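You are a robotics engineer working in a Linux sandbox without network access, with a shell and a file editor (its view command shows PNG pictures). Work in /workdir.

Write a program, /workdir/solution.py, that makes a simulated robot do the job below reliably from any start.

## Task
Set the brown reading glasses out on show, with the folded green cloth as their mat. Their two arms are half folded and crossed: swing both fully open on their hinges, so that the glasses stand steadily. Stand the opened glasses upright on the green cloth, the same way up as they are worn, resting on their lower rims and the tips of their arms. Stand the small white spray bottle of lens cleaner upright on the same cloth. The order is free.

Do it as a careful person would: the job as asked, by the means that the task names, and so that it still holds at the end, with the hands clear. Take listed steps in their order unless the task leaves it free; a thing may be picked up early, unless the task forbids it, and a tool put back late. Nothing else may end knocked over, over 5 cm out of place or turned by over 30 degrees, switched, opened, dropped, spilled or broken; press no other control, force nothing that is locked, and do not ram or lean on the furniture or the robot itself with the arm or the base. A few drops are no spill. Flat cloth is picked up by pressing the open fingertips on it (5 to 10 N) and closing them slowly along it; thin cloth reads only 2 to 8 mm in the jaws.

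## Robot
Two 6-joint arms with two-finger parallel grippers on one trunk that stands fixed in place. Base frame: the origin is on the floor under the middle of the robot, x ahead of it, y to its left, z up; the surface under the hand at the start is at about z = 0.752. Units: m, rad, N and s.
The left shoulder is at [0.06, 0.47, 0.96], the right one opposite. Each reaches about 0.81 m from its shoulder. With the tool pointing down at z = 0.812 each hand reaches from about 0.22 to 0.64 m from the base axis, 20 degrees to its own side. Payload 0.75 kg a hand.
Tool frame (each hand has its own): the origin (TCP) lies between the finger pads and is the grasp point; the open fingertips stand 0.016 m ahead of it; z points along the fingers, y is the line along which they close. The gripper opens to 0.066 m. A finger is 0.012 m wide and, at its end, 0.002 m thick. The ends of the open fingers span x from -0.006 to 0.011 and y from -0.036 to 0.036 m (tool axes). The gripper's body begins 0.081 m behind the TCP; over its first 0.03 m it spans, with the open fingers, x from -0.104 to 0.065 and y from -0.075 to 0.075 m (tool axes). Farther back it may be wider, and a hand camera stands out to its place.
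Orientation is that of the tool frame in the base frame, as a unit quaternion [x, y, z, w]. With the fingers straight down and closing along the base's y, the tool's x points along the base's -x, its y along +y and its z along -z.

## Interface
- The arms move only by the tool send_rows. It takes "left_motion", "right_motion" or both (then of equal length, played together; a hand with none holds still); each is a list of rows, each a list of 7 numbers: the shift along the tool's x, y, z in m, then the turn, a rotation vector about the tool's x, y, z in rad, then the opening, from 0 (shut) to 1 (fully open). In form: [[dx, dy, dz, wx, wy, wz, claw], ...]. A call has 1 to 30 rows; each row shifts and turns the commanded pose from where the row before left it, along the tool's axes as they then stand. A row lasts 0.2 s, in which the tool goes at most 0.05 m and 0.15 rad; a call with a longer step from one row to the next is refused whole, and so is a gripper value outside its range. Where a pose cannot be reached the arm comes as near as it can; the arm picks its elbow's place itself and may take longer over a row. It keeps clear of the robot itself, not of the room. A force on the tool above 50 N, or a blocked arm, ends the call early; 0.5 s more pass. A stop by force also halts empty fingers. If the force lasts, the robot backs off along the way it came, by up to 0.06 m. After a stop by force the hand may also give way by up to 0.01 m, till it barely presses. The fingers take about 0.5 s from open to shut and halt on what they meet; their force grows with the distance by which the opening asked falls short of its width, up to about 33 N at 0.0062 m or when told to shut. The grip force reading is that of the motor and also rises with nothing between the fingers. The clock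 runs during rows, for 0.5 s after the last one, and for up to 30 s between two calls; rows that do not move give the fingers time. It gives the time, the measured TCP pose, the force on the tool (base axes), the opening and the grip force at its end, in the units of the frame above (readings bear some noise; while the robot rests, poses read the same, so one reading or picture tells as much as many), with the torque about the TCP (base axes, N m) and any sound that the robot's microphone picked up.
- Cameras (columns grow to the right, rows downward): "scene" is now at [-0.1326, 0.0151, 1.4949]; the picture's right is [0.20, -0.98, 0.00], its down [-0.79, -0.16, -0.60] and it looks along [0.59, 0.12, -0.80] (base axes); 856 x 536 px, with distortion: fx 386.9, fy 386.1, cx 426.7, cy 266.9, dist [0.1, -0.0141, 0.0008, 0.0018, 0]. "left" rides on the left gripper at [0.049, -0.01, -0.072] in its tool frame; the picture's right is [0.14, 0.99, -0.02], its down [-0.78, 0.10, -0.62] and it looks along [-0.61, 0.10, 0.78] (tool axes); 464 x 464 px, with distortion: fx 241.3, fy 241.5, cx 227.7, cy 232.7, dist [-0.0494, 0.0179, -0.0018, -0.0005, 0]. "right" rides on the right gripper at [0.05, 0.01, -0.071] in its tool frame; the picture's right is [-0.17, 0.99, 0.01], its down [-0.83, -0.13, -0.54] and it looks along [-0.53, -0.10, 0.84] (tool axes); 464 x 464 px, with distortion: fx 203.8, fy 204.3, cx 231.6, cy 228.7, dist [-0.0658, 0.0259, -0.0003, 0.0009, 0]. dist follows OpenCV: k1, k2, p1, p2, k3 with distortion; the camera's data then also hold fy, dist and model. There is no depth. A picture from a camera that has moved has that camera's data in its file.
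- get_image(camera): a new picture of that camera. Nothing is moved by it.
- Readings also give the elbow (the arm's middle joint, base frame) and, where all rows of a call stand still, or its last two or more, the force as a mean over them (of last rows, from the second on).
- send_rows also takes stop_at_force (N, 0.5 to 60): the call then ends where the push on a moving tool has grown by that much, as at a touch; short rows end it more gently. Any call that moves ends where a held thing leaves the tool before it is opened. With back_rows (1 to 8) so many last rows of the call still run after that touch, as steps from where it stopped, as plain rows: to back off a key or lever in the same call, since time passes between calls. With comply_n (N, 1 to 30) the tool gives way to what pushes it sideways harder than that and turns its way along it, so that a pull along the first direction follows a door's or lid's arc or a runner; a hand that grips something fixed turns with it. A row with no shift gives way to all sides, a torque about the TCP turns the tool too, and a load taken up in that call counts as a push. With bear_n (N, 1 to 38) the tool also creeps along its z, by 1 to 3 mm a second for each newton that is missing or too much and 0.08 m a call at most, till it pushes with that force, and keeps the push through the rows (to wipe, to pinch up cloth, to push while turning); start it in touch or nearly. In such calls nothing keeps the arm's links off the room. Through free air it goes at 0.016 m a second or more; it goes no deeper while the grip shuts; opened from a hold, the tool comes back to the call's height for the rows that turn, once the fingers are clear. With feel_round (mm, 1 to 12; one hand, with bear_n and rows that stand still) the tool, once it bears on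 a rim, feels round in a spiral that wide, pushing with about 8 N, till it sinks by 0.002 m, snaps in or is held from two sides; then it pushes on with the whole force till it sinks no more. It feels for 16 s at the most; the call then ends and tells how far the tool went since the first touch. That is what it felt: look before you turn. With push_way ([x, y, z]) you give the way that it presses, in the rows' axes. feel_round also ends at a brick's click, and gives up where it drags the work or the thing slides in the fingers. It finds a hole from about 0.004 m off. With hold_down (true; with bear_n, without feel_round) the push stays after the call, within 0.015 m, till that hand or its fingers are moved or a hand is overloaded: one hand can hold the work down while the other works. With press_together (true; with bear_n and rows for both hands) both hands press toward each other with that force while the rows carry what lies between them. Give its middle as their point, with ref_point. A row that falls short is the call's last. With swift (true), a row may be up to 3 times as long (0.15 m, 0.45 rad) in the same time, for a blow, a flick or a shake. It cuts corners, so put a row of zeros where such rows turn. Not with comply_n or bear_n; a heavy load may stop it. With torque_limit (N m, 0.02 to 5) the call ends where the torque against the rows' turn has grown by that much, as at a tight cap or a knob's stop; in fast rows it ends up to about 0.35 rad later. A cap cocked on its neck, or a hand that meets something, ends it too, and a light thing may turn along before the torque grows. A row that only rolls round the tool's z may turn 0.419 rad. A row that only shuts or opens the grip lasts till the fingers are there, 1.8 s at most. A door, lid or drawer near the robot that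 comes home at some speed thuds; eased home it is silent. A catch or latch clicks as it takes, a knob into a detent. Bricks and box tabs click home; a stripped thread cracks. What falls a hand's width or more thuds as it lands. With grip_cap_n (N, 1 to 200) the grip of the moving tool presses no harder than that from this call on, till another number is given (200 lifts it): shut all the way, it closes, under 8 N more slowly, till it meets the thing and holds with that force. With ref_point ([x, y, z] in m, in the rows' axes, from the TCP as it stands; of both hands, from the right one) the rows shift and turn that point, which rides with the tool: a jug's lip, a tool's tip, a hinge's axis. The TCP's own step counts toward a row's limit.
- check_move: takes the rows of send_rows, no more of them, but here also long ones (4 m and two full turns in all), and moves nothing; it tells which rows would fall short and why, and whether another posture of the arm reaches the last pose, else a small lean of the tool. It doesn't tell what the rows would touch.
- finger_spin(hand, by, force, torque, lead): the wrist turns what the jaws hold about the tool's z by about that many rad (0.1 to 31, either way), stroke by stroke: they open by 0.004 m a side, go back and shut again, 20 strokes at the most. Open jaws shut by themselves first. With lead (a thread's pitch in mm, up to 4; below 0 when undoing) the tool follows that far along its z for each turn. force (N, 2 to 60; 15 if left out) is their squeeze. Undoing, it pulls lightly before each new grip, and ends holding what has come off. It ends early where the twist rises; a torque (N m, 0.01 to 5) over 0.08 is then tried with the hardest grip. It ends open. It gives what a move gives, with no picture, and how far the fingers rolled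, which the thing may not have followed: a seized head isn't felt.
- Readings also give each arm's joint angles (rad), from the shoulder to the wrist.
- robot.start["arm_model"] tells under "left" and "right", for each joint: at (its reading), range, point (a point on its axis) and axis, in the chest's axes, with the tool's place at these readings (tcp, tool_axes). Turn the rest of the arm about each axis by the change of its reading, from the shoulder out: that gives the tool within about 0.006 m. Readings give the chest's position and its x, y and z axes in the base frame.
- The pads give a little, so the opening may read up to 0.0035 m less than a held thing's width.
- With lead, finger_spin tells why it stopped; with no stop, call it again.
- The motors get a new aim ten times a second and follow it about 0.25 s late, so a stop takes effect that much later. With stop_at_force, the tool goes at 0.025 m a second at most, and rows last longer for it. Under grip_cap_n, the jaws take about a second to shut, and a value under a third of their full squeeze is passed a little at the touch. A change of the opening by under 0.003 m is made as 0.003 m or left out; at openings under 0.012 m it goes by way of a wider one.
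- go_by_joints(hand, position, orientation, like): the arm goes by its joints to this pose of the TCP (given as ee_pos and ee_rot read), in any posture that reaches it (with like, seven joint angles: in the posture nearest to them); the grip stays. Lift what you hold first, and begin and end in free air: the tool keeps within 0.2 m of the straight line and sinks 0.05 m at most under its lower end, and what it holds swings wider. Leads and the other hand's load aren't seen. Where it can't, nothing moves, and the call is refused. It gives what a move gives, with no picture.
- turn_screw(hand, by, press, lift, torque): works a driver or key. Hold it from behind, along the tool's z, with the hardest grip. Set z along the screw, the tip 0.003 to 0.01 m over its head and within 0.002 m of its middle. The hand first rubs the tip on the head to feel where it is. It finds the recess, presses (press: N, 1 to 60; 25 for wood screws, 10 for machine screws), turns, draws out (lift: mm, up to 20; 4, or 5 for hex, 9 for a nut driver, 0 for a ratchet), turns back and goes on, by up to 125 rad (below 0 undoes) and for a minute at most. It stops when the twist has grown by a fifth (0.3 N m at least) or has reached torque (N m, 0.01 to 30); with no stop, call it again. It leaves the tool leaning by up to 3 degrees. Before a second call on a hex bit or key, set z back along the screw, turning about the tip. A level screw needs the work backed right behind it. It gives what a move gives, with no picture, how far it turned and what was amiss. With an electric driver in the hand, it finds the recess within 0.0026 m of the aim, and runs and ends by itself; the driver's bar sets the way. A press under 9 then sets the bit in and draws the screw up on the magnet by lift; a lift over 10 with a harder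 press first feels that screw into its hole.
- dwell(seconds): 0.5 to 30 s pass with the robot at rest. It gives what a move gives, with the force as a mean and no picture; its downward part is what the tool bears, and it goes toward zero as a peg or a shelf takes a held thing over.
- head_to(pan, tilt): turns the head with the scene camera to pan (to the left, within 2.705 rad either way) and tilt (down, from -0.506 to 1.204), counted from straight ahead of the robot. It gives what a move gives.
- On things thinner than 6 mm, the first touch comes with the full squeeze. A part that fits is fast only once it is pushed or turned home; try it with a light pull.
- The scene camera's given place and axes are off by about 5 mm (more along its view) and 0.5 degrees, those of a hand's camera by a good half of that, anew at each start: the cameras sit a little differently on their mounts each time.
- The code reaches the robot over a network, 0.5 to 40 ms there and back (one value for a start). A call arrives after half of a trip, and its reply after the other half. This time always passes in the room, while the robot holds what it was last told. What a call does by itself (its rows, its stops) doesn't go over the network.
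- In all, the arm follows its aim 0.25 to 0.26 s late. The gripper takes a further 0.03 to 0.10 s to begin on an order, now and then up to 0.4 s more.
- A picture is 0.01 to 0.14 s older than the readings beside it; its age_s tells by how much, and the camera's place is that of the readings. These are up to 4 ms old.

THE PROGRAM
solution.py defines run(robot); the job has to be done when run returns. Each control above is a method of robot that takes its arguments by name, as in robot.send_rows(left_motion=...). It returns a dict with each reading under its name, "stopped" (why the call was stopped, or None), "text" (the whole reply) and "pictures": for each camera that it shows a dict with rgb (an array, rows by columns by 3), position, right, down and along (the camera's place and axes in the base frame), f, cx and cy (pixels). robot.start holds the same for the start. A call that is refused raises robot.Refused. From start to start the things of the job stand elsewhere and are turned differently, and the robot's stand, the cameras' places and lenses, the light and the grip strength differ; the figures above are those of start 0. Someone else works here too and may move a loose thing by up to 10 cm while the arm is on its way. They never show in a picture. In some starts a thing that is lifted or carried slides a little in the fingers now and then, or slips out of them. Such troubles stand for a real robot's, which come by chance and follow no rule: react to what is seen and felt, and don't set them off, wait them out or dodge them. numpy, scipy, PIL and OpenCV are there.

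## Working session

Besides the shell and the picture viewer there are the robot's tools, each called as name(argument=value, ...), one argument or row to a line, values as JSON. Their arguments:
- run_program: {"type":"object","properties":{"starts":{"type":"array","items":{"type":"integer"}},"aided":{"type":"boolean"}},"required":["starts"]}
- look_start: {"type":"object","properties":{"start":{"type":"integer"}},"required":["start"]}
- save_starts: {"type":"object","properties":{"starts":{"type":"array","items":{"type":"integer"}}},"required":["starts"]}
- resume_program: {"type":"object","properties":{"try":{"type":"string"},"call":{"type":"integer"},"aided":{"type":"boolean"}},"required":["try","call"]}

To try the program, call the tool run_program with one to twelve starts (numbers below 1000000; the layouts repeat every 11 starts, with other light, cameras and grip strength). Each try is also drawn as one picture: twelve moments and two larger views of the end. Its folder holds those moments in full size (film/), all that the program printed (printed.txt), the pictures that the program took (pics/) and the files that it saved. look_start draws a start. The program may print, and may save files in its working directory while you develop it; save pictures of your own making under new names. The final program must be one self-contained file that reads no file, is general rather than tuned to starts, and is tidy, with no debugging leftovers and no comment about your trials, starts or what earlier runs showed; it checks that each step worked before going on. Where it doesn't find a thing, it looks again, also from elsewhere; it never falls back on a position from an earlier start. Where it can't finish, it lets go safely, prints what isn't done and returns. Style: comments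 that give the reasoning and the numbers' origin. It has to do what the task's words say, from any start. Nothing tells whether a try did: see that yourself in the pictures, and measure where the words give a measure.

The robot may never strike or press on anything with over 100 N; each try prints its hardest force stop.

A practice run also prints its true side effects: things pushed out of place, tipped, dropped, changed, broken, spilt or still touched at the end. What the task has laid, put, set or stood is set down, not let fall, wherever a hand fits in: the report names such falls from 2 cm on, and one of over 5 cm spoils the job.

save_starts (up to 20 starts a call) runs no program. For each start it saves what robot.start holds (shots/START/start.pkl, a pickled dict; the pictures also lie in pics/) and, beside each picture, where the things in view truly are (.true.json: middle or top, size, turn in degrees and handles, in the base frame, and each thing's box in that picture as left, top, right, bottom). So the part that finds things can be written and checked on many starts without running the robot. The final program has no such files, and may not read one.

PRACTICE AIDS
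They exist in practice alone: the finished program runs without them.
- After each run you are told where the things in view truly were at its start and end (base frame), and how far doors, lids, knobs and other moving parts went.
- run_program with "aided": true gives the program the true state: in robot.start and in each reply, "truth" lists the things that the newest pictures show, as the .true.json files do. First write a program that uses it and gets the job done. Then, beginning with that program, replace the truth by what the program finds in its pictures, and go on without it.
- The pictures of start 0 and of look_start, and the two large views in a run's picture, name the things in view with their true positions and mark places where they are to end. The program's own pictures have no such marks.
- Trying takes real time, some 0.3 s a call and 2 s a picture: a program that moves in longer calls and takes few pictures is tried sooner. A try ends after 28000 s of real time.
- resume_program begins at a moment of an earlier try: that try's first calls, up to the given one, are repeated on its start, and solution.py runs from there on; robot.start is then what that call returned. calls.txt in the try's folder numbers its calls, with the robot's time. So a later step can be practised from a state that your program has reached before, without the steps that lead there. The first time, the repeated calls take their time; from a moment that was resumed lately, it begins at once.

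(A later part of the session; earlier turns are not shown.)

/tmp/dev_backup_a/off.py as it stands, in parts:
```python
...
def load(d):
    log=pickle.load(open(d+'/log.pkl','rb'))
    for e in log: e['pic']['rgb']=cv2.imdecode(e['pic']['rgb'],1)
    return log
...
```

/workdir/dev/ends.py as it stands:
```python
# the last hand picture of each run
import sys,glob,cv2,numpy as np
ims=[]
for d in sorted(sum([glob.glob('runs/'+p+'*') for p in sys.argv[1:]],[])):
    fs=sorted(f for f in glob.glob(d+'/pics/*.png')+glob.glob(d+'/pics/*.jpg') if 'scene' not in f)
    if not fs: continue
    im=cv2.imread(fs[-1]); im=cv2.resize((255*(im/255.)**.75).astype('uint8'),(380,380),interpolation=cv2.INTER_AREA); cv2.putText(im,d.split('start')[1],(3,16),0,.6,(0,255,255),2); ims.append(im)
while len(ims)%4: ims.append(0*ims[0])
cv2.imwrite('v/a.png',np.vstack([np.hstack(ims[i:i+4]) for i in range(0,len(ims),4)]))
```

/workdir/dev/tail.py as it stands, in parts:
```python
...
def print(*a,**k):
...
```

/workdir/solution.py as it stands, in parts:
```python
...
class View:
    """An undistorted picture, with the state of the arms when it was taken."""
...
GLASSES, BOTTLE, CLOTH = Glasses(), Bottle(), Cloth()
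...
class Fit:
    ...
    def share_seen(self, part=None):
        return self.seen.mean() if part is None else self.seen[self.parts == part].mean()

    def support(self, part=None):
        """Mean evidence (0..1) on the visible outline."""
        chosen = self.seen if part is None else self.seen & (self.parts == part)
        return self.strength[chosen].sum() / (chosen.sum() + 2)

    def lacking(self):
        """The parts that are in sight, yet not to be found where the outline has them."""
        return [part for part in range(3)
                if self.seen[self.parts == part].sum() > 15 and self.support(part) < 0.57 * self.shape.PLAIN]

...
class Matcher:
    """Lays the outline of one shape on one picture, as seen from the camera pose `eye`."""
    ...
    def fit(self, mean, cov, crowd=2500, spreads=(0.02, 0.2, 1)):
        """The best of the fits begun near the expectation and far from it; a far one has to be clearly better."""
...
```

View /workdir/v/a.png

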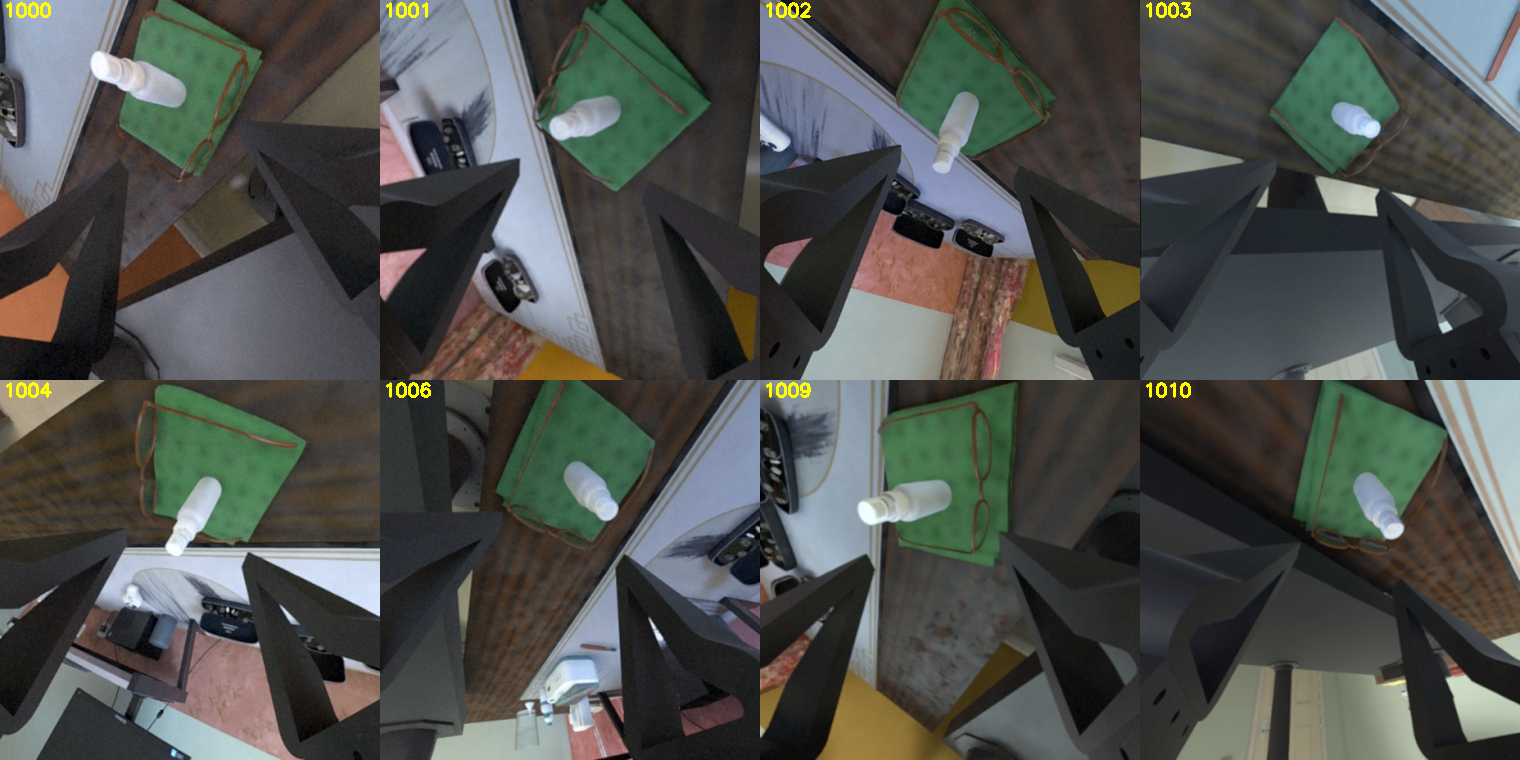

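```bash
cd /workdir && python3 - <<'EOF'
import cv2,numpy as np,glob
ims=[]
for n in ('096','101','104','106','109','111'):
    im=cv2.resize(cv2.imread(glob.glob(f'runs/051_start1010/pics/{n}_*.png')[0]),(380,380),interpolation=cv2.INTER_AREA); cv2.putText(im,n,(3,16),0,.6,(0,255,255),2); ims.append(im)
cv2.imwrite('v/a.png',np.vstack([np.hstack(ims[:3]),np.hstack(ims[3:])]))
EOF
cat runs/051_start1010/printed.txt; ls runs/051_start1010
```

```text
Setback: the bottle: not where expected
Done.
calls.txt
film
film.png
pics
printed.txt
solution.py
```

View /workdir/v/a.png

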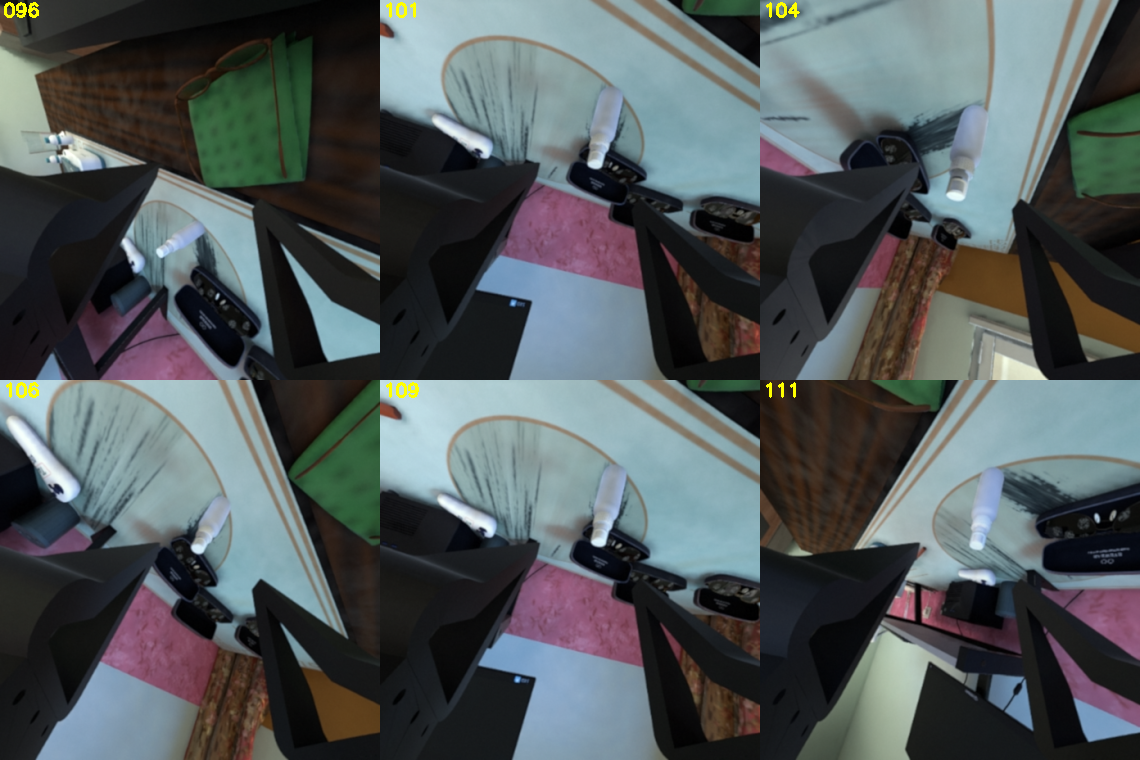

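```bash
cd /workdir && cat runs/051_start1010/pics/104_left.json | head -c 700; echo; python3 - <<'EOF'
import json,cv2,numpy as np
from solution import *
for n in ('101','104','114'):
    j=json.load(open(f'runs/051_start1010/pics/{n}_left.json')); j['rgb']=cv2.imread(f'runs/051_start1010/pics/{n}_left.png')[...,::-1]
    v=View('x',j,None,None,None)
    mean=np.array([.487,.153,.741,0,0,0,1.0]); cov=np.diag(np.square([.015,.015,.01,.1,.06,.06,.01]))
    m=Matcher(BOTTLE,v,v.given,mean[None,:3]); f=m.fit(mean,cov,8000)
    print(n,f.state.round(3),round(f.support(),2),[round(f.support(p),2) for p in range(3)],f.share_seen(),f.likeness,f.lacking())
EOF
```

```text
{"position": [0.4534, 0.0281, 0.914], "right": [-0.9578, 0.1516, -0.2444], "down": [-0.1497, 0.4631, 0.8736], "along": [0.2456, 0.8733, -0.4208], "f": 197.1, "cx": 229.1, "cy": 241.4, "fy": 197.0, "dist": [-0.0231, 0.0115, -0.0002, -0.0014, 0], "model": "radial", "age_s": 0.046}
101 [ 4.840e-01  1.560e-01  7.470e-01  1.000e-03 -4.900e-02  2.500e-02
  1.001e+00] 0.72 [np.float64(0.67), np.float64(0.75), np.float64(0.61)] 1.0 0.94084144 []
104 [ 0.486  0.156  0.739  0.008 -0.017 -0.034  0.999] 0.59 [np.float64(0.68), np.float64(0.47), np.float64(0.53)] 1.0 0.4448617 []
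114 [ 0.487  0.157  0.738 -0.007  0.004  0.008  1.   ] 0.68 [np.float64(0.61), np.float64(0.69), np.float64(0.64)] 1.0 0.9260038 []
```

run_program(
  starts=[1016,1018,1019,1027,1029,1030,1040,1041,1022,1025],
)

```text
start 1016: the program ran to its end; ended at 307 s after 159 calls; force stops 0; side effects: none; picture: runs/052_start1016/film.png
truly, at the start (base frame, m): reading glasses left temple middle [0.576, -0.08, 0.811], turned to 36.3 degrees (shut 84.0, open 0.0); reading glasses right temple middle [0.6, -0.069, 0.811], turned to 42.0 degrees (shut 88.0, open 0.0); reading glasses middle [0.576, -0.008, 0.812], turned -167.0 degrees; folded cleaning cloth middle [0.348, 0.046, 0.798]; spray bottle middle [0.627, 0.13, 0.834], turned -114.0 degrees; spray cap middle [0.627, 0.13, 0.894], turned -114.0 degrees; spray pump middle [0.627, 0.13, 0.842], turned -114.0 degrees; lens brush middle [0.663, -0.201, 0.796], turned 31.0 degrees; cleaner lid middle [0.626, -0.441, 0.887], turned to -0.0 degrees (shut 0.0, open 98.0)
truly, at the end (base frame, m): reading glasses left temple middle [0.378, 0.109, 0.825], turned to -0.0 degrees (shut 84.0, open 0.0); reading glasses right temple middle [0.289, 0.019, 0.827], turned to 0.0 degrees (shut 88.0, open 0.0); reading glasses middle [0.395, 0.004, 0.825], turned 45.0 degrees; folded cleaning cloth middle [0.348, 0.046, 0.798]; spray bottle middle [0.348, 0.046, 0.845], turned -99.0 degrees; cleaner start button middle [0.56, -0.503, 0.878], slid to -0.0 (shut 0.0, open 0.002); cleaner lid middle [0.626, -0.441, 0.887], turned to -0.0 degrees (shut 0.0, open 98.0); ultrasonic cleaner middle [0.614, -0.44, 0.834], turned -91.0 degrees; refill cap middle [0.54, -0.719, 0.895], turned -80.0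 degrees
truly, parts that move: reading glasses left temple turns from 84 (shut) to 0 (open) degrees: 36.3 at the start, -0 to 36.3 on the way, -0 at the end; reading glasses right temple turns from 88 (shut) to 0 (open) degrees: 42 at the start, -0 to 42.1 on the way, 0 at the end; cleaner lid turns from 0 (shut) to 98 (open) degrees: -0 at the start, -0 to -0 on the way, -0 at the end; cleaner start button slides from 0 (shut) to 2 (open) mm: -0 at the start, -0 to -0 on the way, -0 at the end; grey sunglasses left temple turns from 84 (shut) to 0 (open) degrees: 83.5 at the start, 83.5 to 83.5 on the way, 83.5 at the end; blue glasses case lid turns from 0 (shut) to 100 (open) degrees: 100 at the start, 100 to 100 on the way, 100 at the end; lower controller button slides from 0 (shut) to 2 (open) mm: -0 at the start, -0 to -0 on the way, -0 at the end; upper controller button slides from 0 (shut) to 2 (open) mm: -0 at the start, -0 to -0 on the way, -0 at the end
Done.

start 1018: the program ran to its end; ended at 231 s after 118 calls; force stops 0; side effects: none; picture: runs/052_start1018/film.png
truly, at the start (base frame, m): reading glasses left temple middle [0.589, 0.39, 0.82], turned to 35.7 degrees (shut 84.0, open 0.0); reading glasses right temple middle [0.617, 0.384, 0.82], turned to 41.7 degrees (shut 88.0, open 0.0); reading glasses middle [0.635, 0.451, 0.821], turned 156.0 degrees; folded cleaning cloth middle [0.394, 0.513, 0.807]; spray bottle middle [0.634, 0.621, 0.842], turned -101.0 degrees; cleaner start button middle [0.569, -0.021, 0.886], slid to -0.0 (shut 0.0, open 0.002); cleaner lid middle [0.633, 0.046, 0.896], turned to -0.0 degrees (shut 0.0, open 98.0); ultrasonic cleaner middle [0.621, 0.045, 0.842], turned -88.0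 degrees; refill cap middle [0.573, -0.198, 0.904], turned -104.0 degrees; refill bottle middle [0.573, -0.198, 0.854], turned -104.0 degrees
truly, at the end (base frame, m): reading glasses left temple middle [0.34, 0.567, 0.834], turned to -0.0 degrees (shut 84.0, open 0.0); reading glasses right temple middle [0.4, 0.444, 0.835], turned to -0.0 degrees (shut 88.0, open 0.0); reading glasses middle [0.453, 0.546, 0.835], turned 116.0 degrees; folded cleaning cloth middle [0.394, 0.513, 0.806]; spray bottle middle [0.395, 0.514, 0.853], turned -144.0 degrees; spray button middle [0.394, 0.514, 0.917], slid to -0.0 (shut 0.0, open 0.004); spray cap middle [0.394, 0.514, 0.914], turned -144.0 degrees; spray pump middle [0.395, 0.514, 0.861], turned -144.0 degrees; refill cap middle [0.573, -0.198, 0.904], turned -104.0 degrees; funnel middle [0.587, -0.385, 0.825], turned -88.0 degrees; measuring jug middle [0.625, -0.566, 0.874], turned -88.0 degrees; refill cap middle [0.688, -0.371, 0.903], turned -78.0 degrees; refill bottle middle [0.573, -0.198, 0.854], turned -104.0 degrees; empty refill bottle middle [0.688, -0.371, 0.852], turned -78.0 degrees
truly, parts that move: reading glasses left temple turns from 84 (shut) to 0 (open) degrees: 35.7 at the start, -0 to 35.7 on the way, -0 at the end; reading glasses right temple turns from 88 (shut) to 0 (open) degrees: 41.7 at the start, -0 to 42.4 on the way, -0 at the end; cleaner start button slides from 0 (shut) to 2 (open) mm: -0 at the start, -0 to -0 on the way, -0 at the end; cleaner lid turns from 0 (shut) to 98 (open) degrees: -0 at the start, -0 to -0 on the way, -0 at the end; spray button slides from 0 (shut) to 4 (open) mm: -0 at the start, -0 to -0 on the way, -0 at the end; lower controller button slides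 from 0 (shut) to 2 (open) mm: -0 at the start, -0 to -0 on the way, -0 at the end; thumb stick turns from 0 (shut) to 20 (open) degrees: 0 at the start, 0 to 0 on the way, 0 at the end; upper controller button slides from 0 (shut) to 2 (open) mm: -0 at the start, -0 to -0 on the way, -0 at the end
Done.

start 1019: the program ran to its end; ended at 219 s after 111 calls; force stops 0; side effects: none; picture: runs/052_start1019/film.png
truly, at the start (base frame, m): reading glasses left temple middle [0.621, -0.328, 0.801], turned to 41.6 degrees (shut 84.0, open 0.0); reading glasses right temple middle [0.594, -0.324, 0.801], turned to 35.6 degrees (shut 88.0, open 0.0); reading glasses middle [0.615, -0.393, 0.802], turned 3.0 degrees; folded cleaning cloth middle [0.391, -0.152, 0.789]; spray bottle middle [0.617, -0.219, 0.824], turned -119.0 degrees; spray cap middle [0.617, -0.219, 0.883], turned -119.0 degrees; spray pump middle [0.617, -0.219, 0.832], turned -119.0 degrees
truly, at the end (base frame, m): reading glasses left temple middle [0.336, -0.106, 0.816], turned to 0.2 degrees (shut 84.0, open 0.0); reading glasses right temple middle [0.405, -0.213, 0.816], turned to 0.0 degrees (shut 88.0, open 0.0); reading glasses middle [0.443, -0.112, 0.815], turned 123.0 degrees; folded cleaning cloth middle [0.391, -0.152, 0.788]; spray bottle middle [0.39, -0.149, 0.834], turned 147.0 degrees; spray cap middle [0.391, -0.148, 0.893], turned 147.0 degrees; spray pump middle [0.39, -0.149, 0.842], turned 147.0 degrees
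truly, parts that move: reading glasses left temple turns from 84 (shut) to 0 (open) degrees: 41.6 at the start, -0 to 49.7 on the way, 0.2 at the end; reading glasses right temple turns from 88 (shut) to 0 (open) degrees: 35.6 at the start, -0 to 35.6 on the way, 0 at the end; blue glasses case lid turns from 0 (shut) to 100 (open) degrees: 100 at the start, 100 to 100 on the way, 100 at the end; thumb stick turns from 0 (shut) to 20 (open) degrees: 0 at the start, 0 to 0 on the way, 0 at the end; lower controller button slides from 0 (shut) to 2 (open) mm: -0 at the start, -0 to -0 on the way, -0 at the end; upper controller button slides from 0 (shut) to 2 (open) mm: -0 at the start, -0 to -0 on the way, -0 at the end; speaker power button slides from 0 (shut) to 1 (open) mm: -0 at the start, -0 to -0 on the way, -0 at the end; grey sunglasses left temple turns from 84 (shut) to 0 (open) degrees: 83.5 at the start, 83.5 to 83.5 on the way, 83.5 at the end
Done.

start 1027: the program ran to its end; ended at 224 s after 111 calls; force stops 0; side effects: none; picture: runs/052_start1027/film.png
truly, at the start (base frame, m): reading glasses left temple middle [0.486, -0.035, 0.714], turned to 41.7 degrees (shut 84.0, open 0.0); reading glasses right temple middle [0.509, -0.034, 0.714], turned to 36.2 degrees (shut 88.0, open 0.0); reading glasses middle [0.483, 0.022, 0.714], turned -168.0 degrees; folded cleaning cloth middle [0.281, 0.071, 0.703]; spray bottle middle [0.526, 0.144, 0.734], turned -114.0 degrees; lens brush middle [0.557, -0.144, 0.701], turned 31.0 degrees; cleaner lid middle [0.526, -0.358, 0.781], turned to -0.0 degrees (shut 0.0, open 98.0); spray cap middle [0.526, 0.144, 0.787], turned -114.0 degrees; ultrasonic cleaner middle [0.516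, -0.358, 0.734], turned -91.0 degrees; spray pump middle [0.526, 0.144, 0.741], turned -114.0 degrees; cleaner start button middle [0.468, -0.413, 0.773], slid to -0.0 (shut 0.0, open 0.001); game controller middle [0.695, -0.155, 0.718], turned -128.0 degrees; thumb stick middle [0.735, -0.166, 0.744], turned to 0.0 degrees (shut 0.0, open 20.0); volume up button middle [0.811, -0.09, 0.812], slid to -0.0 (shut 0.0, open 0.001); keyboard middle [0.708, -0.458, 0.964], turned -91.0 degrees; speaker power button middle [0.816, -0.069, 0.812], slid to -0.0 (shut 0.0, open 0.001)
truly, at the end (base frame, m): reading glasses left temple middle [0.312, 0.128, 0.728], turned to -0.0 degrees (shut 84.0, open 0.0); reading glasses right temple middle [0.233, 0.048, 0.728], turned to 0.0 degrees (shut 88.0, open 0.0); reading glasses middle [0.327, 0.035, 0.729], turned 46.0 degrees; folded cleaning cloth middle [0.281, 0.07, 0.702]; spray bottle middle [0.283, 0.068, 0.744], turned -160.0 degrees; cleaner start button middle [0.468, -0.413, 0.773], slid to -0.0 (shut 0.0, open 0.001); cleaner lid middle [0.526, -0.358, 0.781], turned to -0.0 degrees (shut 0.0, open 98.0); refill cap middle [0.446, -0.604, 0.788], turned -80.0 degrees; keyboard middle [0.708, -0.458, 0.964], turned -91.0 degrees; ultrasonic cleaner middle [0.516, -0.358, 0.734], turned -91.0 degrees
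truly, parts that move: reading glasses left temple turns from 84 (shut) to 0 (open) degrees: 41.7 at the start, -0 to 42 on the way, -0 at the end; reading glasses right temple turns from 88 (shut) to 0 (open) degrees: 36.2 at the start, 0 to 36.2 on the way, 0 at the end; cleaner lid turns from 0 (shut) to 98 (open) degrees: -0 at the start, -0 to -0 on the way, -0 at the end; cleaner start button slides from 0 (shut) to 1 (open) mm: -0 at the start, -0 to -0 on the way, -0 at the end; thumb stick turns from 0 (shut) to 20 (open) degrees: 0 at the start, 0 to 0 on the way, 0 at the end; volume up button slides from 0 (shut) to 1 (open) mm: -0 at the start, -0 to -0 on the way, -0 at the end; speaker power button slides from 0 (shut) to 1 (open) mm: -0 at the start, -0 to -0 on the way, -0 at the end; lower controller button slides from 0 (shut) to 1 (open) mm: -0 at the start, -0 to -0 on the way, -0 at the end
Done.

start 1029: the program ran to its end; ended at 245 s after 118 calls; force stops 0; side effects: none; picture: runs/052_start1029/film.png
truly, at the start (base frame, m): reading glasses left temple middle [0.589, 0.388, 0.82], turned to 35.3 degrees (shut 84.0, open 0.0); reading glasses right temple middle [0.619, 0.382, 0.82], turned to 40.9 degrees (shut 88.0, open 0.0); reading glasses middle [0.635, 0.45, 0.821], turned 157.0 degrees; folded cleaning cloth middle [0.394, 0.513, 0.807]; spray bottle middle [0.634, 0.621, 0.842], turned -101.0 degrees; cleaner start button middle [0.569, -0.021, 0.886], slid to -0.0 (shut 0.0, open 0.002); cleaner lid middle [0.633, 0.046, 0.896], turned to -0.0 degrees (shut 0.0, open 98.0); ultrasonic cleaner middle [0.621, 0.045, 0.842], turned -88.0 degrees; refill cap middle [0.573, -0.198, 0.904], turned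 -104.0 degrees; spray cap middle [0.634, 0.621, 0.903], turned -101.0 degrees; refill bottle middle [0.573, -0.198, 0.854], turned -104.0 degrees; spray pump middle [0.634, 0.621, 0.851], turned -101.0 degrees; lens brush middle [0.655, 0.324, 0.805], turned -44.0 degrees
truly, at the end (base frame, m): reading glasses left temple middle [0.339, 0.566, 0.836], turned to -0.0 degrees (shut 84.0, open 0.0); reading glasses right temple middle [0.396, 0.445, 0.836], turned to 1.2 degrees (shut 88.0, open 0.0); reading glasses middle [0.451, 0.544, 0.837], turned 115.0 degrees; folded cleaning cloth middle [0.394, 0.513, 0.806]; spray bottle middle [0.396, 0.513, 0.853], turned -145.0 degrees; spray button middle [0.395, 0.513, 0.917], slid to -0.0 (shut 0.0, open 0.004); spray cap middle [0.395, 0.513, 0.914], turned -145.0 degrees; spray pump middle [0.395, 0.513, 0.862], turned -145.0 degrees; refill cap middle [0.573, -0.198, 0.904], turned -104.0 degrees; funnel middle [0.587, -0.385, 0.825], turned -88.0 degrees; measuring jug middle [0.625, -0.566, 0.874], turned -88.0 degrees; refill cap middle [0.688, -0.371, 0.903], turned -78.0 degrees; refill bottle middle [0.573, -0.198, 0.854], turned -104.0 degrees
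truly, parts that move: reading glasses left temple turns from 84 (shut) to 0 (open) degrees: 35.3 at the start, -0 to 35.3 on the way, -0 at the end; reading glasses right temple turns from 88 (shut) to 0 (open) degrees: 40.9 at the start, 1.2 to 42.1 on the way, 1.2 at the end; cleaner start button slides from 0 (shut) to 2 (open) mm: -0 at the start, -0 to -0 on the way, -0 at the end; cleaner lid turns from 0 (shut) to 98 (open) degrees: -0 at the start, -0 to -0 on the way, -0 at the end; thumb stick turns from 0 (shut) to 20 (open) degrees: 0 at the start, 0 to 0 on the way, 0 at the end; lower controller button slides from 0 (shut) to 2 (open) mm: -0 at the start, -0 to -0 on the way, -0 at the end; upper controller button slides from 0 (shut) to 2 (open) mm: -0 at the start, -0 to -0 on the way, -0 at the end; blue glasses case lid turns from 0 (shut) to 100 (open) degrees: 100 at the start, 100 to 100 on the way, 100 at the end
Done.

start 1030: the program ran to its end; ended at 245 s after 123 calls; force stops 0; side effects: none; picture: runs/052_start1030/film.png
truly, at the start (base frame, m): reading glasses left temple middle [0.621, -0.328, 0.801], turned to 41.8 degrees (shut 84.0, open 0.0); reading glasses right temple middle [0.594, -0.324, 0.801], turned to 35.9 degrees (shut 88.0, open 0.0); reading glasses middle [0.615, -0.393, 0.802], turned 3.0 degrees; folded cleaning cloth middle [0.391, -0.152, 0.789]; spray bottle middle [0.617, -0.219, 0.824], turned -119.0 degrees; spray cap middle [0.617, -0.219, 0.883], turned -119.0 degrees; spray pump middle [0.617, -0.219, 0.832], turned -119.0 degrees; lens brush middle [0.67, -0.597, 0.787], turned 15.0 degrees; game controller middle [0.727, -0.48, 0.805], turned -82.0 degrees; thumb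 stick middle [0.767, -0.456, 0.835], turned to 0.0 degrees (shut 0.0, open 20.0); grey sunglasses middle [0.726, -0.124, 0.797], turned -101.0 degrees; blue glasses case middle [0.719, -0.122, 0.791], turned -100.0 degrees
truly, at the end (base frame, m): reading glasses left temple middle [0.337, -0.106, 0.817], turned to -0.0 degrees (shut 84.0, open 0.0); reading glasses right temple middle [0.404, -0.215, 0.817], turned to 0.0 degrees (shut 88.0, open 0.0); reading glasses middle [0.445, -0.116, 0.817], turned 122.0 degrees; folded cleaning cloth middle [0.391, -0.151, 0.788]; spray bottle middle [0.388, -0.147, 0.834], turned 148.0 degrees; spray button middle [0.388, -0.144, 0.896], slid to -0.0 (shut 0.0, open 0.004); spray cap middle [0.388, -0.144, 0.893], turned 148.0 degrees; spray pump middle [0.388, -0.146, 0.842], turned 148.0 degrees
truly, parts that move: reading glasses left temple turns from 84 (shut) to 0 (open) degrees: 41.8 at the start, -0 to 42.7 on the way, -0 at the end; reading glasses right temple turns from 88 (shut) to 0 (open) degrees: 35.9 at the start, -0 to 35.9 on the way, 0 at the end; thumb stick turns from 0 (shut) to 20 (open) degrees: 0 at the start, 0 to 0 on the way, 0 at the end; blue glasses case lid turns from 0 (shut) to 100 (open) degrees: 100 at the start, 100 to 100 on the way, 100 at the end; speaker power button slides from 0 (shut) to 1 (open) mm: -0 at the start, -0 to -0 on the way, -0 at the end; cleaner lid turns from 0 (shut) to 98 (open) degrees: -0 at the start, -0 to -0 on the way, -0 at the end; spray button slides from 0 (shut) to 4 (open) mm: -0 at the start, -0 to -0 on the way, -0 at the end; lower controller button slides from 0 (shut) to 2 (open) mm: -0 at the start, -0 to -0 on the way, -0 at the end
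Done.

start 1040: the program ran to its end; ended at 251 s after 131 calls; force stops 0; side effects: none; picture: runs/052_start1040/film.png
truly, at the start (base frame, m): reading glasses left temple middle [0.589, 0.388, 0.82], turned to 34.6 degrees (shut 84.0, open 0.0); reading glasses right temple middle [0.62, 0.381, 0.82], turned to 40.4 degrees (shut 88.0, open 0.0); reading glasses middle [0.635, 0.451, 0.821], turned 157.0 degrees; folded cleaning cloth middle [0.394, 0.513, 0.807]; spray bottle middle [0.634, 0.621, 0.842], turned -101.0 degrees; measuring jug middle [0.625, -0.566, 0.874], turned -88.0 degrees; funnel middle [0.587, -0.385, 0.825], turned -88.0 degrees; refill cap middle [0.688, -0.371, 0.903], turned -78.0 degrees; refill cap middle [0.573, -0.198, 0.904], turned -104.0 degrees; empty refill bottle middle [0.688, -0.371, 0.852], turned -78.0 degrees; refill bottle middle [0.573, -0.198, 0.854], turned -104.0 degrees; spray cap middle [0.634, 0.621, 0.903], turned -101.0 degrees; spray pump middle [0.634, 0.621, 0.851], turned -101.0 degrees; lens brush middle [0.655, 0.324, 0.805], turned -44.0 degrees
truly, at the end (base frame, m): reading glasses left temple middle [0.338, 0.564, 0.836], turned to -0.0 degrees (shut 84.0, open 0.0); reading glasses right temple middle [0.398, 0.442, 0.837], turned to 0.0 degrees (shut 88.0, open 0.0); reading glasses middle [0.451, 0.544, 0.837], turned 116.0 degrees; folded cleaning cloth middle [0.394, 0.513, 0.806]; spray bottle middle [0.394, 0.512, 0.853], turned -145.0 degrees; spray button middle [0.394, 0.513, 0.917], slid to -0.0 (shut 0.0, open 0.004); spray cap middle [0.394, 0.513, 0.914], turned -145.0 degrees; spray pump middle [0.394, 0.512, 0.862], turned -145.0 degrees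; refill cap middle [0.573, -0.198, 0.904], turned -104.0 degrees; funnel middle [0.587, -0.385, 0.825], turned -88.0 degrees; measuring jug middle [0.625, -0.566, 0.874], turned -88.0 degrees; refill cap middle [0.688, -0.371, 0.903], turned -78.0 degrees; refill bottle middle [0.573, -0.198, 0.854], turned -104.0 degrees
truly, parts that move: reading glasses left temple turns from 84 (shut) to 0 (open) degrees: 34.6 at the start, -0 to 34.6 on the way, -0 at the end; reading glasses right temple turns from 88 (shut) to 0 (open) degrees: 40.4 at the start, -0 to 40.4 on the way, 0 at the end; cleaner lid turns from 0 (shut) to 98 (open) degrees: -0 at the start, -0 to -0 on the way, -0 at the end; blue glasses case lid turns from 0 (shut) to 100 (open) degrees: 100 at the start, 100 to 100 on the way, 100 at the end; upper controller button slides from 0 (shut) to 2 (open) mm: -0 at the start, -0 to -0 on the way, -0 at the end; grey sunglasses left temple turns from 84 (shut) to 0 (open) degrees: 83.5 at the start, 83.5 to 83.5 on the way, 83.5 at the end; cleaner start button slides from 0 (shut) to 2 (open) mm: -0 at the start, -0 to -0 on the way, -0 at the end; lower controller button slides from 0 (shut) to 2 (open) mm: -0 at the start, -0 to -0 on the way, -0 at the end
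Done.

start 1041: the program ran to its end; ended at 285 s after 148 calls; force stops 0; side effects: none; picture: runs/052_start1041/film.png
truly, at the start (base frame, m): reading glasses left temple middle [0.588, 0.026, 0.767], turned to 34.2 degrees (shut 84.0, open 0.0); reading glasses right temple middle [0.559, 0.018, 0.767], turned to 40.0 degrees (shut 88.0, open 0.0); reading glasses middle [0.576, -0.044, 0.768], turned 5.0 degrees; folded cleaning cloth middle [0.363, 0.185, 0.755]; spray bottle middle [0.58, 0.12, 0.788], turned -119.0 degrees; spray cap middle [0.58, 0.12, 0.845], turned -119.0 degrees; spray pump middle [0.58, 0.12, 0.796], turned -119.0 degrees; cleaner lid middle [0.538, -0.409, 0.838], turned to -0.0 degrees (shut 0.0, open 98.0); lens brush middle [0.631, -0.243, 0.753], turned 15.0 degrees; ultrasonic cleaner middle [0.527, -0.408, 0.788], turned -92.0 degrees; cleaner start button middle [0.474, -0.466, 0.829], slid to -0.0 (shut 0.0, open 0.002); game controller middle [0.683, -0.129, 0.771], turned -82.0 degrees; thumb stick middle [0.721, -0.107, 0.799], turned to 0.0 degrees (shut 0.0, open 20.0); grey sunglasses middle [0.684, 0.211, 0.763], turned -101.0 degrees
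truly, at the end (base frame, m): reading glasses left temple middle [0.404, 0.151, 0.784], turned to 0.0 degrees (shut 84.0, open 0.0); reading glasses right temple middle [0.342, 0.256, 0.781], turned to -0.0 degrees (shut 88.0, open 0.0); reading glasses middle [0.301, 0.162, 0.782], turned -60.0 degrees; folded cleaning cloth middle [0.363, 0.185, 0.754]; spray bottle middle [0.363, 0.185, 0.799], turned -131.0 degrees; cleaner start button middle [0.474, -0.466, 0.829], slid to -0.0 (shut 0.0, open 0.002); cleaner lid middle [0.538, -0.409, 0.838], turned to -0.0 degrees (shut 0.0, open 98.0); refill cap middle [0.482, -0.607, 0.844], turned -77.0 degrees; ultrasonic cleaner middle [0.527, -0.408, 0.788], turned -92.0 degrees; spray button middle [0.362, 0.185, 0.858], slid to -0.0 (shut 0.0, open 0.004); spray cap middle [0.362, 0.185, 0.855], turned -131.0 degrees; refill bottle middle [0.482, -0.607, 0.798], turned -77.0 degrees; keyboard middle [0.714, -0.485, 1.035], turned -90.0 degrees; spray pump middle [0.363, 0.185, 0.807], turned -131.0 degrees
truly, parts that move: reading glasses left temple turns from 84 (shut) to 0 (open) degrees: 34.2 at the start, -0 to 34.2 on the way, 0 at the end; reading glasses right temple turns from 88 (shut) to 0 (open) degrees: 40 at the start, -0 to 40.2 on the way, -0 at the end; cleaner lid turns from 0 (shut) to 98 (open) degrees: -0 at the start, -0 to -0 on the way, -0 at the end; cleaner start button slides from 0 (shut) to 2 (open) mm: -0 at the start, -0 to -0 on the way, -0 at the end; thumb stick turns from 0 (shut) to 20 (open) degrees: 0 at the start, 0 to 0 on the way, 0 at the end; blue glasses case lid turns from 0 (shut) to 100 (open) degrees: 100 at the start, 100 to 100 on the way, 100 at the end; spray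 button slides from 0 (shut) to 4 (open) mm: -0 at the start, -0 to -0 on the way, -0 at the end; lower controller button slides from 0 (shut) to 2 (open) mm: -0 at the start, -0 to -0 on the way, -0 at the end
Done.

start 1022: the program ran to its end; ended at 238 s after 119 calls; force stops 0; side effects: none; picture: runs/052_start1022/film.png
truly, at the start (base frame, m): reading glasses left temple middle [0.536, 0.04, 0.715], turned to 36.0 degrees (shut 84.0, open 0.0); reading glasses right temple middle [0.525, 0.064, 0.715], turned to 41.9 degrees (shut 88.0, open 0.0); reading glasses middle [0.466, 0.04, 0.716], turned -76.0 degrees; folded cleaning cloth middle [0.261, 0.277, 0.702]; spray bottle middle [0.501, 0.154, 0.733], turned -91.0 degrees; refill cap middle [0.5, -0.527, 0.784], turned -112.0 degrees; funnel middle [0.493, -0.698, 0.717], turned -42.0 degrees; refill bottle middle [0.5, -0.527, 0.741], turned -112.0 degrees; refill cap middle [0.601, -0.676, 0.783], turned -75.0 degrees; spray cap middle [0.501, 0.154, 0.786], turned -91.0 degrees; spray pump middle [0.501, 0.154, 0.74], turned -91.0 degrees; empty refill bottle middle [0.601, -0.676, 0.74], turned -75.0 degrees; grey sunglasses middle [0.604, 0.269, 0.71], turned -94.0 degrees; measuring jug middle [0.554, -0.848, 0.76], turned -85.0 degrees; blue glasses case middle [0.597, 0.27, 0.704], turned -93.0 degrees; blue glasses case lid middle [0.646, 0.267, 0.739], turned to 100.0 degrees (shut 0.0, open 100.0)
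truly, at the end (base frame, m): reading glasses left temple middle [0.218, 0.337, 0.726], turned to -0.0 degrees (shut 84.0, open 0.0); reading glasses right temple middle [0.256, 0.218, 0.728], turned to -0.0 degrees (shut 88.0, open 0.0); reading glasses middle [0.318, 0.303, 0.729], turned 108.0 degrees; folded cleaning cloth middle [0.262, 0.277, 0.701]; spray bottle middle [0.263, 0.279, 0.743], turned -160.0 degrees; cleaner start button middle [0.483, -0.378, 0.771], slid to -0.0 (shut 0.0, open 0.001); refill cap middle [0.5, -0.527, 0.784], turned -112.0 degrees; cleaner lid middle [0.536, -0.318, 0.78], turned to -0.0 degrees (shut 0.0, open 98.0); spray cap middle [0.263, 0.28, 0.795], turned -160.0 degrees; spray pump middle [0.263, 0.279, 0.75], turned -160.0 degrees; keyboard middle [0.736, -0.387, 0.961], turned -92.0 degrees; refill bottle middle [0.5, -0.527, 0.741], turned -112.0 degrees; ultrasonic cleaner middle [0.525, -0.319, 0.733], turned -85.0 degrees
truly, parts that move: reading glasses left temple turns from 84 (shut) to 0 (open) degrees: 36 at the start, -0 to 36 on the way, -0 at the end; reading glasses right temple turns from 88 (shut) to 0 (open) degrees: 41.9 at the start, -0 to 42 on the way, -0 at the end; blue glasses case lid turns from 0 (shut) to 100 (open) degrees: 100 at the start, 100 to 100 on the way, 100 at the end; cleaner start button slides from 0 (shut) to 1 (open) mm: -0 at the start, -0 to -0 on the way, -0 at the end; cleaner lid turns from 0 (shut) to 98 (open) degrees: -0 at the start, -0 to -0 on the way, -0 at the end; brown glasses case lid turns from 0 (shut) to 94 (open) degrees: 94 at the start, 94 to 94 on the way, 94 at the end; silver sunglasses right temple turns from 88 (shut) to 0 (open) degrees: 88.5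 at the start, 88.5 to 88.5 on the way, 88.5 at the end; silver sunglasses left temple turns from 84 (shut) to 0 (open) degrees: 83.5 at the start, 83.5 to 83.5 on the way, 83.5 at the end
Done.

start 1025: the program ran to its end; ended at 462 s after 250 calls; force stops 0; side effects: none; picture: runs/052_start1025/film.png
truly, at the start (base frame, m): reading glasses left temple middle [0.474, -0.13, 0.704], turned to 35.8 degrees (shut 84.0, open 0.0); reading glasses right temple middle [0.5, -0.126, 0.705], turned to 41.8 degrees (shut 88.0, open 0.0); reading glasses middle [0.494, -0.062, 0.705], turned 177.0 degrees; folded cleaning cloth middle [0.292, 0.019, 0.691]; spray bottle middle [0.53, 0.074, 0.722], turned -113.0 degrees; cleaner lid middle [0.498, -0.426, 0.768], turned to -0.0 degrees (shut 0.0, open 98.0); spray cap middle [0.53, 0.074, 0.774], turned -113.0 degrees; spray pump middle [0.53, 0.074, 0.729], turned -113.0 degrees; lens brush middle [0.491, -0.211, 0.689], turned 16.0 degrees; cleaner start button middle [0.439, -0.478, 0.76], slid to -0.0 (shut 0.0, open 0.001); ultrasonic cleaner middle [0.488, -0.425, 0.722], turned -93.0 degrees; keyboard middle [0.66, -0.498, 0.949], turned -91.0 degrees; thumb stick middle [0.678, -0.219, 0.732], turned to 0.0 degrees (shut 0.0, open 20.0); game controller middle [0.64, -0.204, 0.706], turned -134.0 degrees; monitor screen middle [0.785, -0.142, 1.151], turned to -0.0 degrees (shut 0.0, open 15.0); monitor middle [0.82, -0.143, 1.023], turned -93.0 degrees
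truly, at the end (base frame, m): reading glasses left temple middle [0.363, 0.012, 0.717], turned to -0.0 degrees (shut 84.0, open 0.0); reading glasses right temple middle [0.247, 0.06, 0.714], turned to -0.0 degrees (shut 88.0, open 0.0); reading glasses middle [0.272, -0.042, 0.716], turned -23.0 degrees; folded cleaning cloth middle [0.293, 0.019, 0.69]; spray bottle middle [0.296, 0.016, 0.732], turned 139.0 degrees; cleaner start button middle [0.439, -0.478, 0.76], slid to -0.0 (shut 0.0, open 0.001); keyboard middle [0.66, -0.498, 0.949], turned -91.0 degrees; cleaner lid middle [0.498, -0.426, 0.768], turned to -0.0 degrees (shut 0.0, open 98.0); refill cap middle [0.437, -0.639, 0.779], turned -49.0 degrees; ultrasonic cleaner middle [0.488, -0.425, 0.722], turned -93.0 degrees; monitor power button middle [0.762, -0.341, 1.029], slid to -0.0 (shut 0.0, open 0.001)
truly, parts that move: reading glasses left temple turns from 84 (shut) to 0 (open) degrees: 35.8 at the start, -0 to 35.8 on the way, -0 at the end; reading glasses right temple turns from 88 (shut) to 0 (open) degrees: 41.8 at the start, -0 to 43.7 on the way, -0 at the end; cleaner lid turns from 0 (shut) to 98 (open) degrees: -0 at the start, -0 to -0 on the way, -0 at the end; cleaner start button slides from 0 (shut) to 1 (open) mm: -0 at the start, -0 to -0 on the way, -0 at the end; thumb stick turns from 0 (shut) to 20 (open) degrees: 0 at the start, 0 to 0 on the way, 0 at the end; monitor screen turns from 0 (shut) to 15 (open) degrees: -0 at the start, -0 to -0 on the way, -0 at the end; blue glasses case lid turns from 0 (shut) to 100 (open) degrees: 100 at the start, 100 to 100 on the way, 100 at the end; lower controller button slides from 0 (shut) to 1 (open) mm: -0 at the start, -0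 to -0 on the way, -0 at the end
Setback: the bottle would not stand
Setback: the bottle would not stand
Done.
```

```bash
cd /workdir && python3 dev/ends.py 052; ls runs/052_start1025/pics | grep -v json | tr '\n' ' ' | sed 's/.png//g'; cmp solution.py dev/final_v1.py && cmp solution.py runs/052_start1025/solution.py && echo same
```

```text
000_left 000_right 000_scene 001_scene 007_scene 010_left 014_scene 017_right 021_scene 024_left 029_right 031_right 036_right 041_right 047_left 049_left 058_left 062_left 064_left 079_left 084_left 098_right 102_left 104_left 111_left 122_left 125_right 136_left 140_left 142_right 151_left 154_right 163_left 168_left 173_left 175_left 179_left 191_left 193_right 197_right 204_left 208_left 212_right 214_right 224_left 227_right 238_left 242_left 247_left 249_left 252_left 264_left 267_right 269_right 280_left 284_left 289_left same
```

View /workdir/v/a.png

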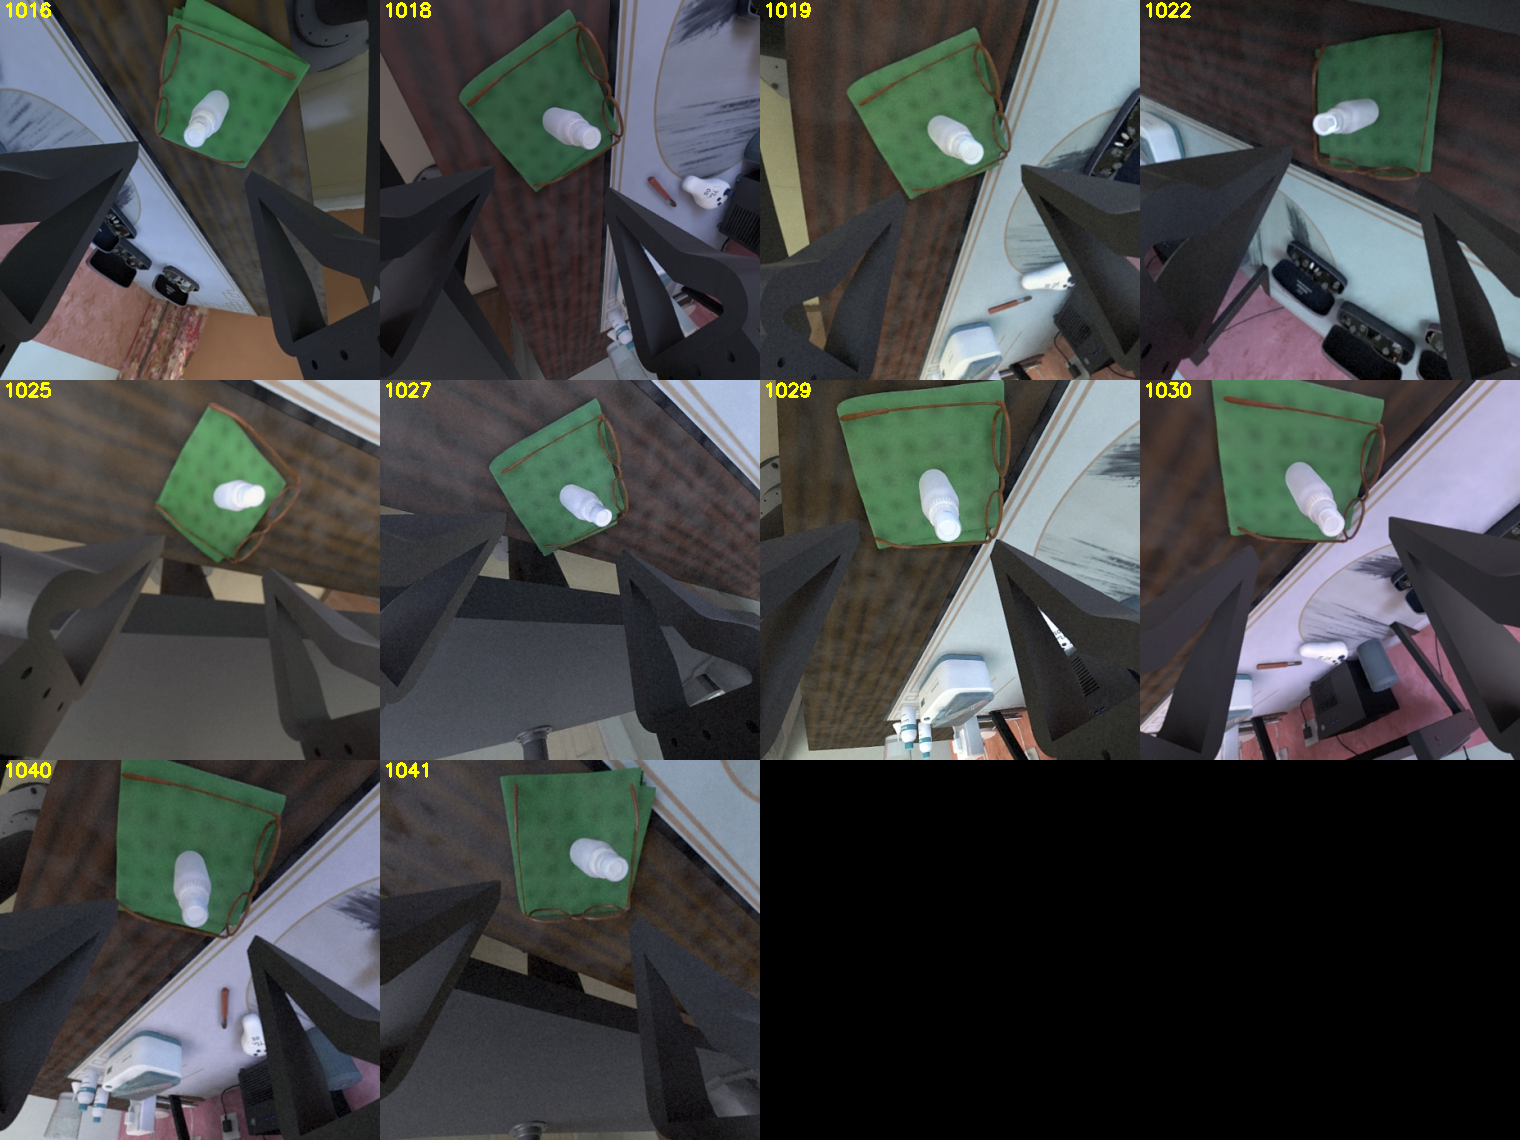

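View /workdir/runs/052_start1025/film.png

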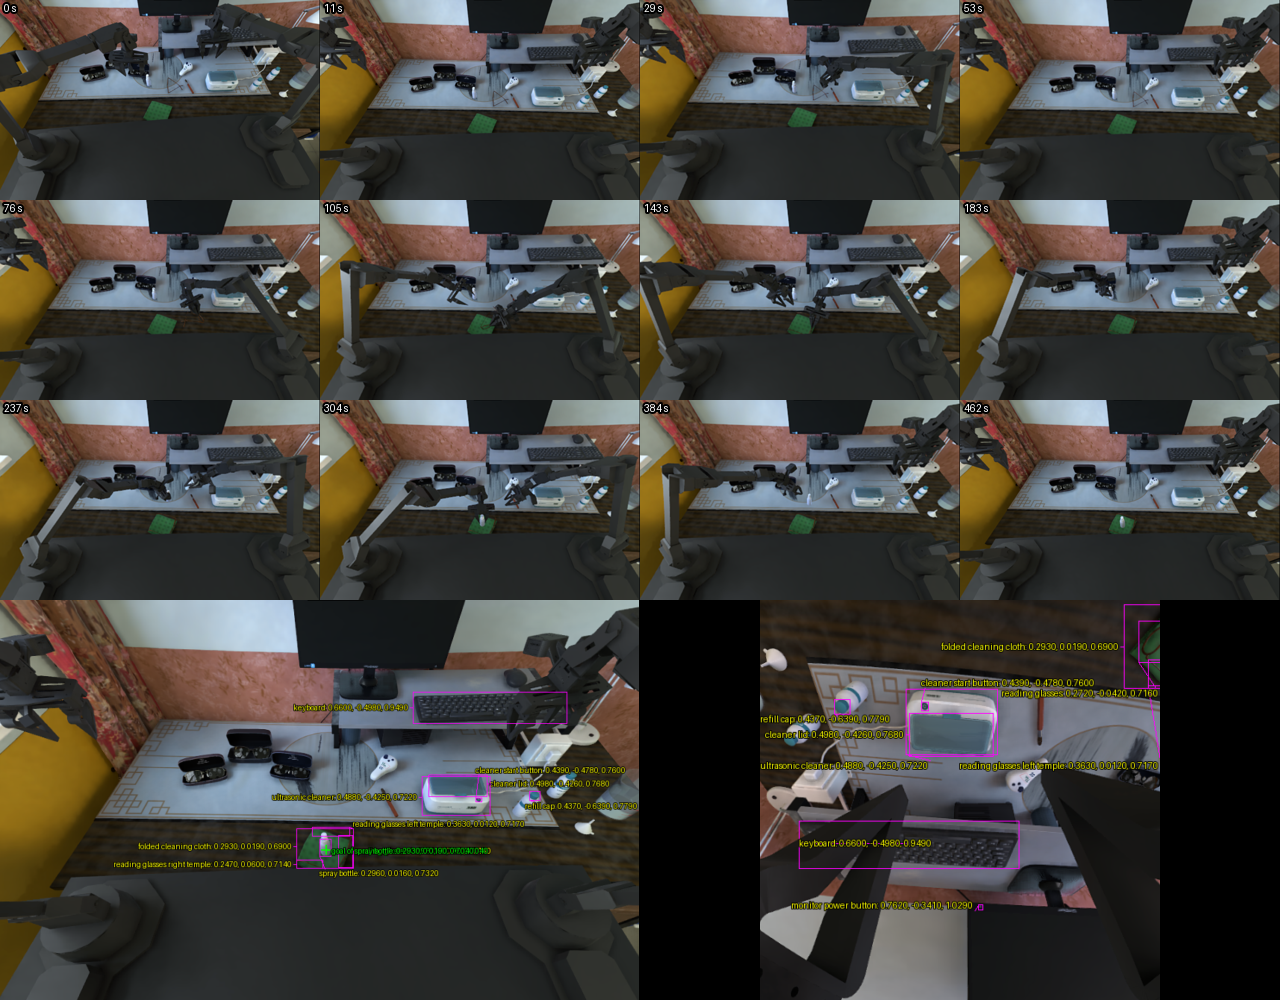

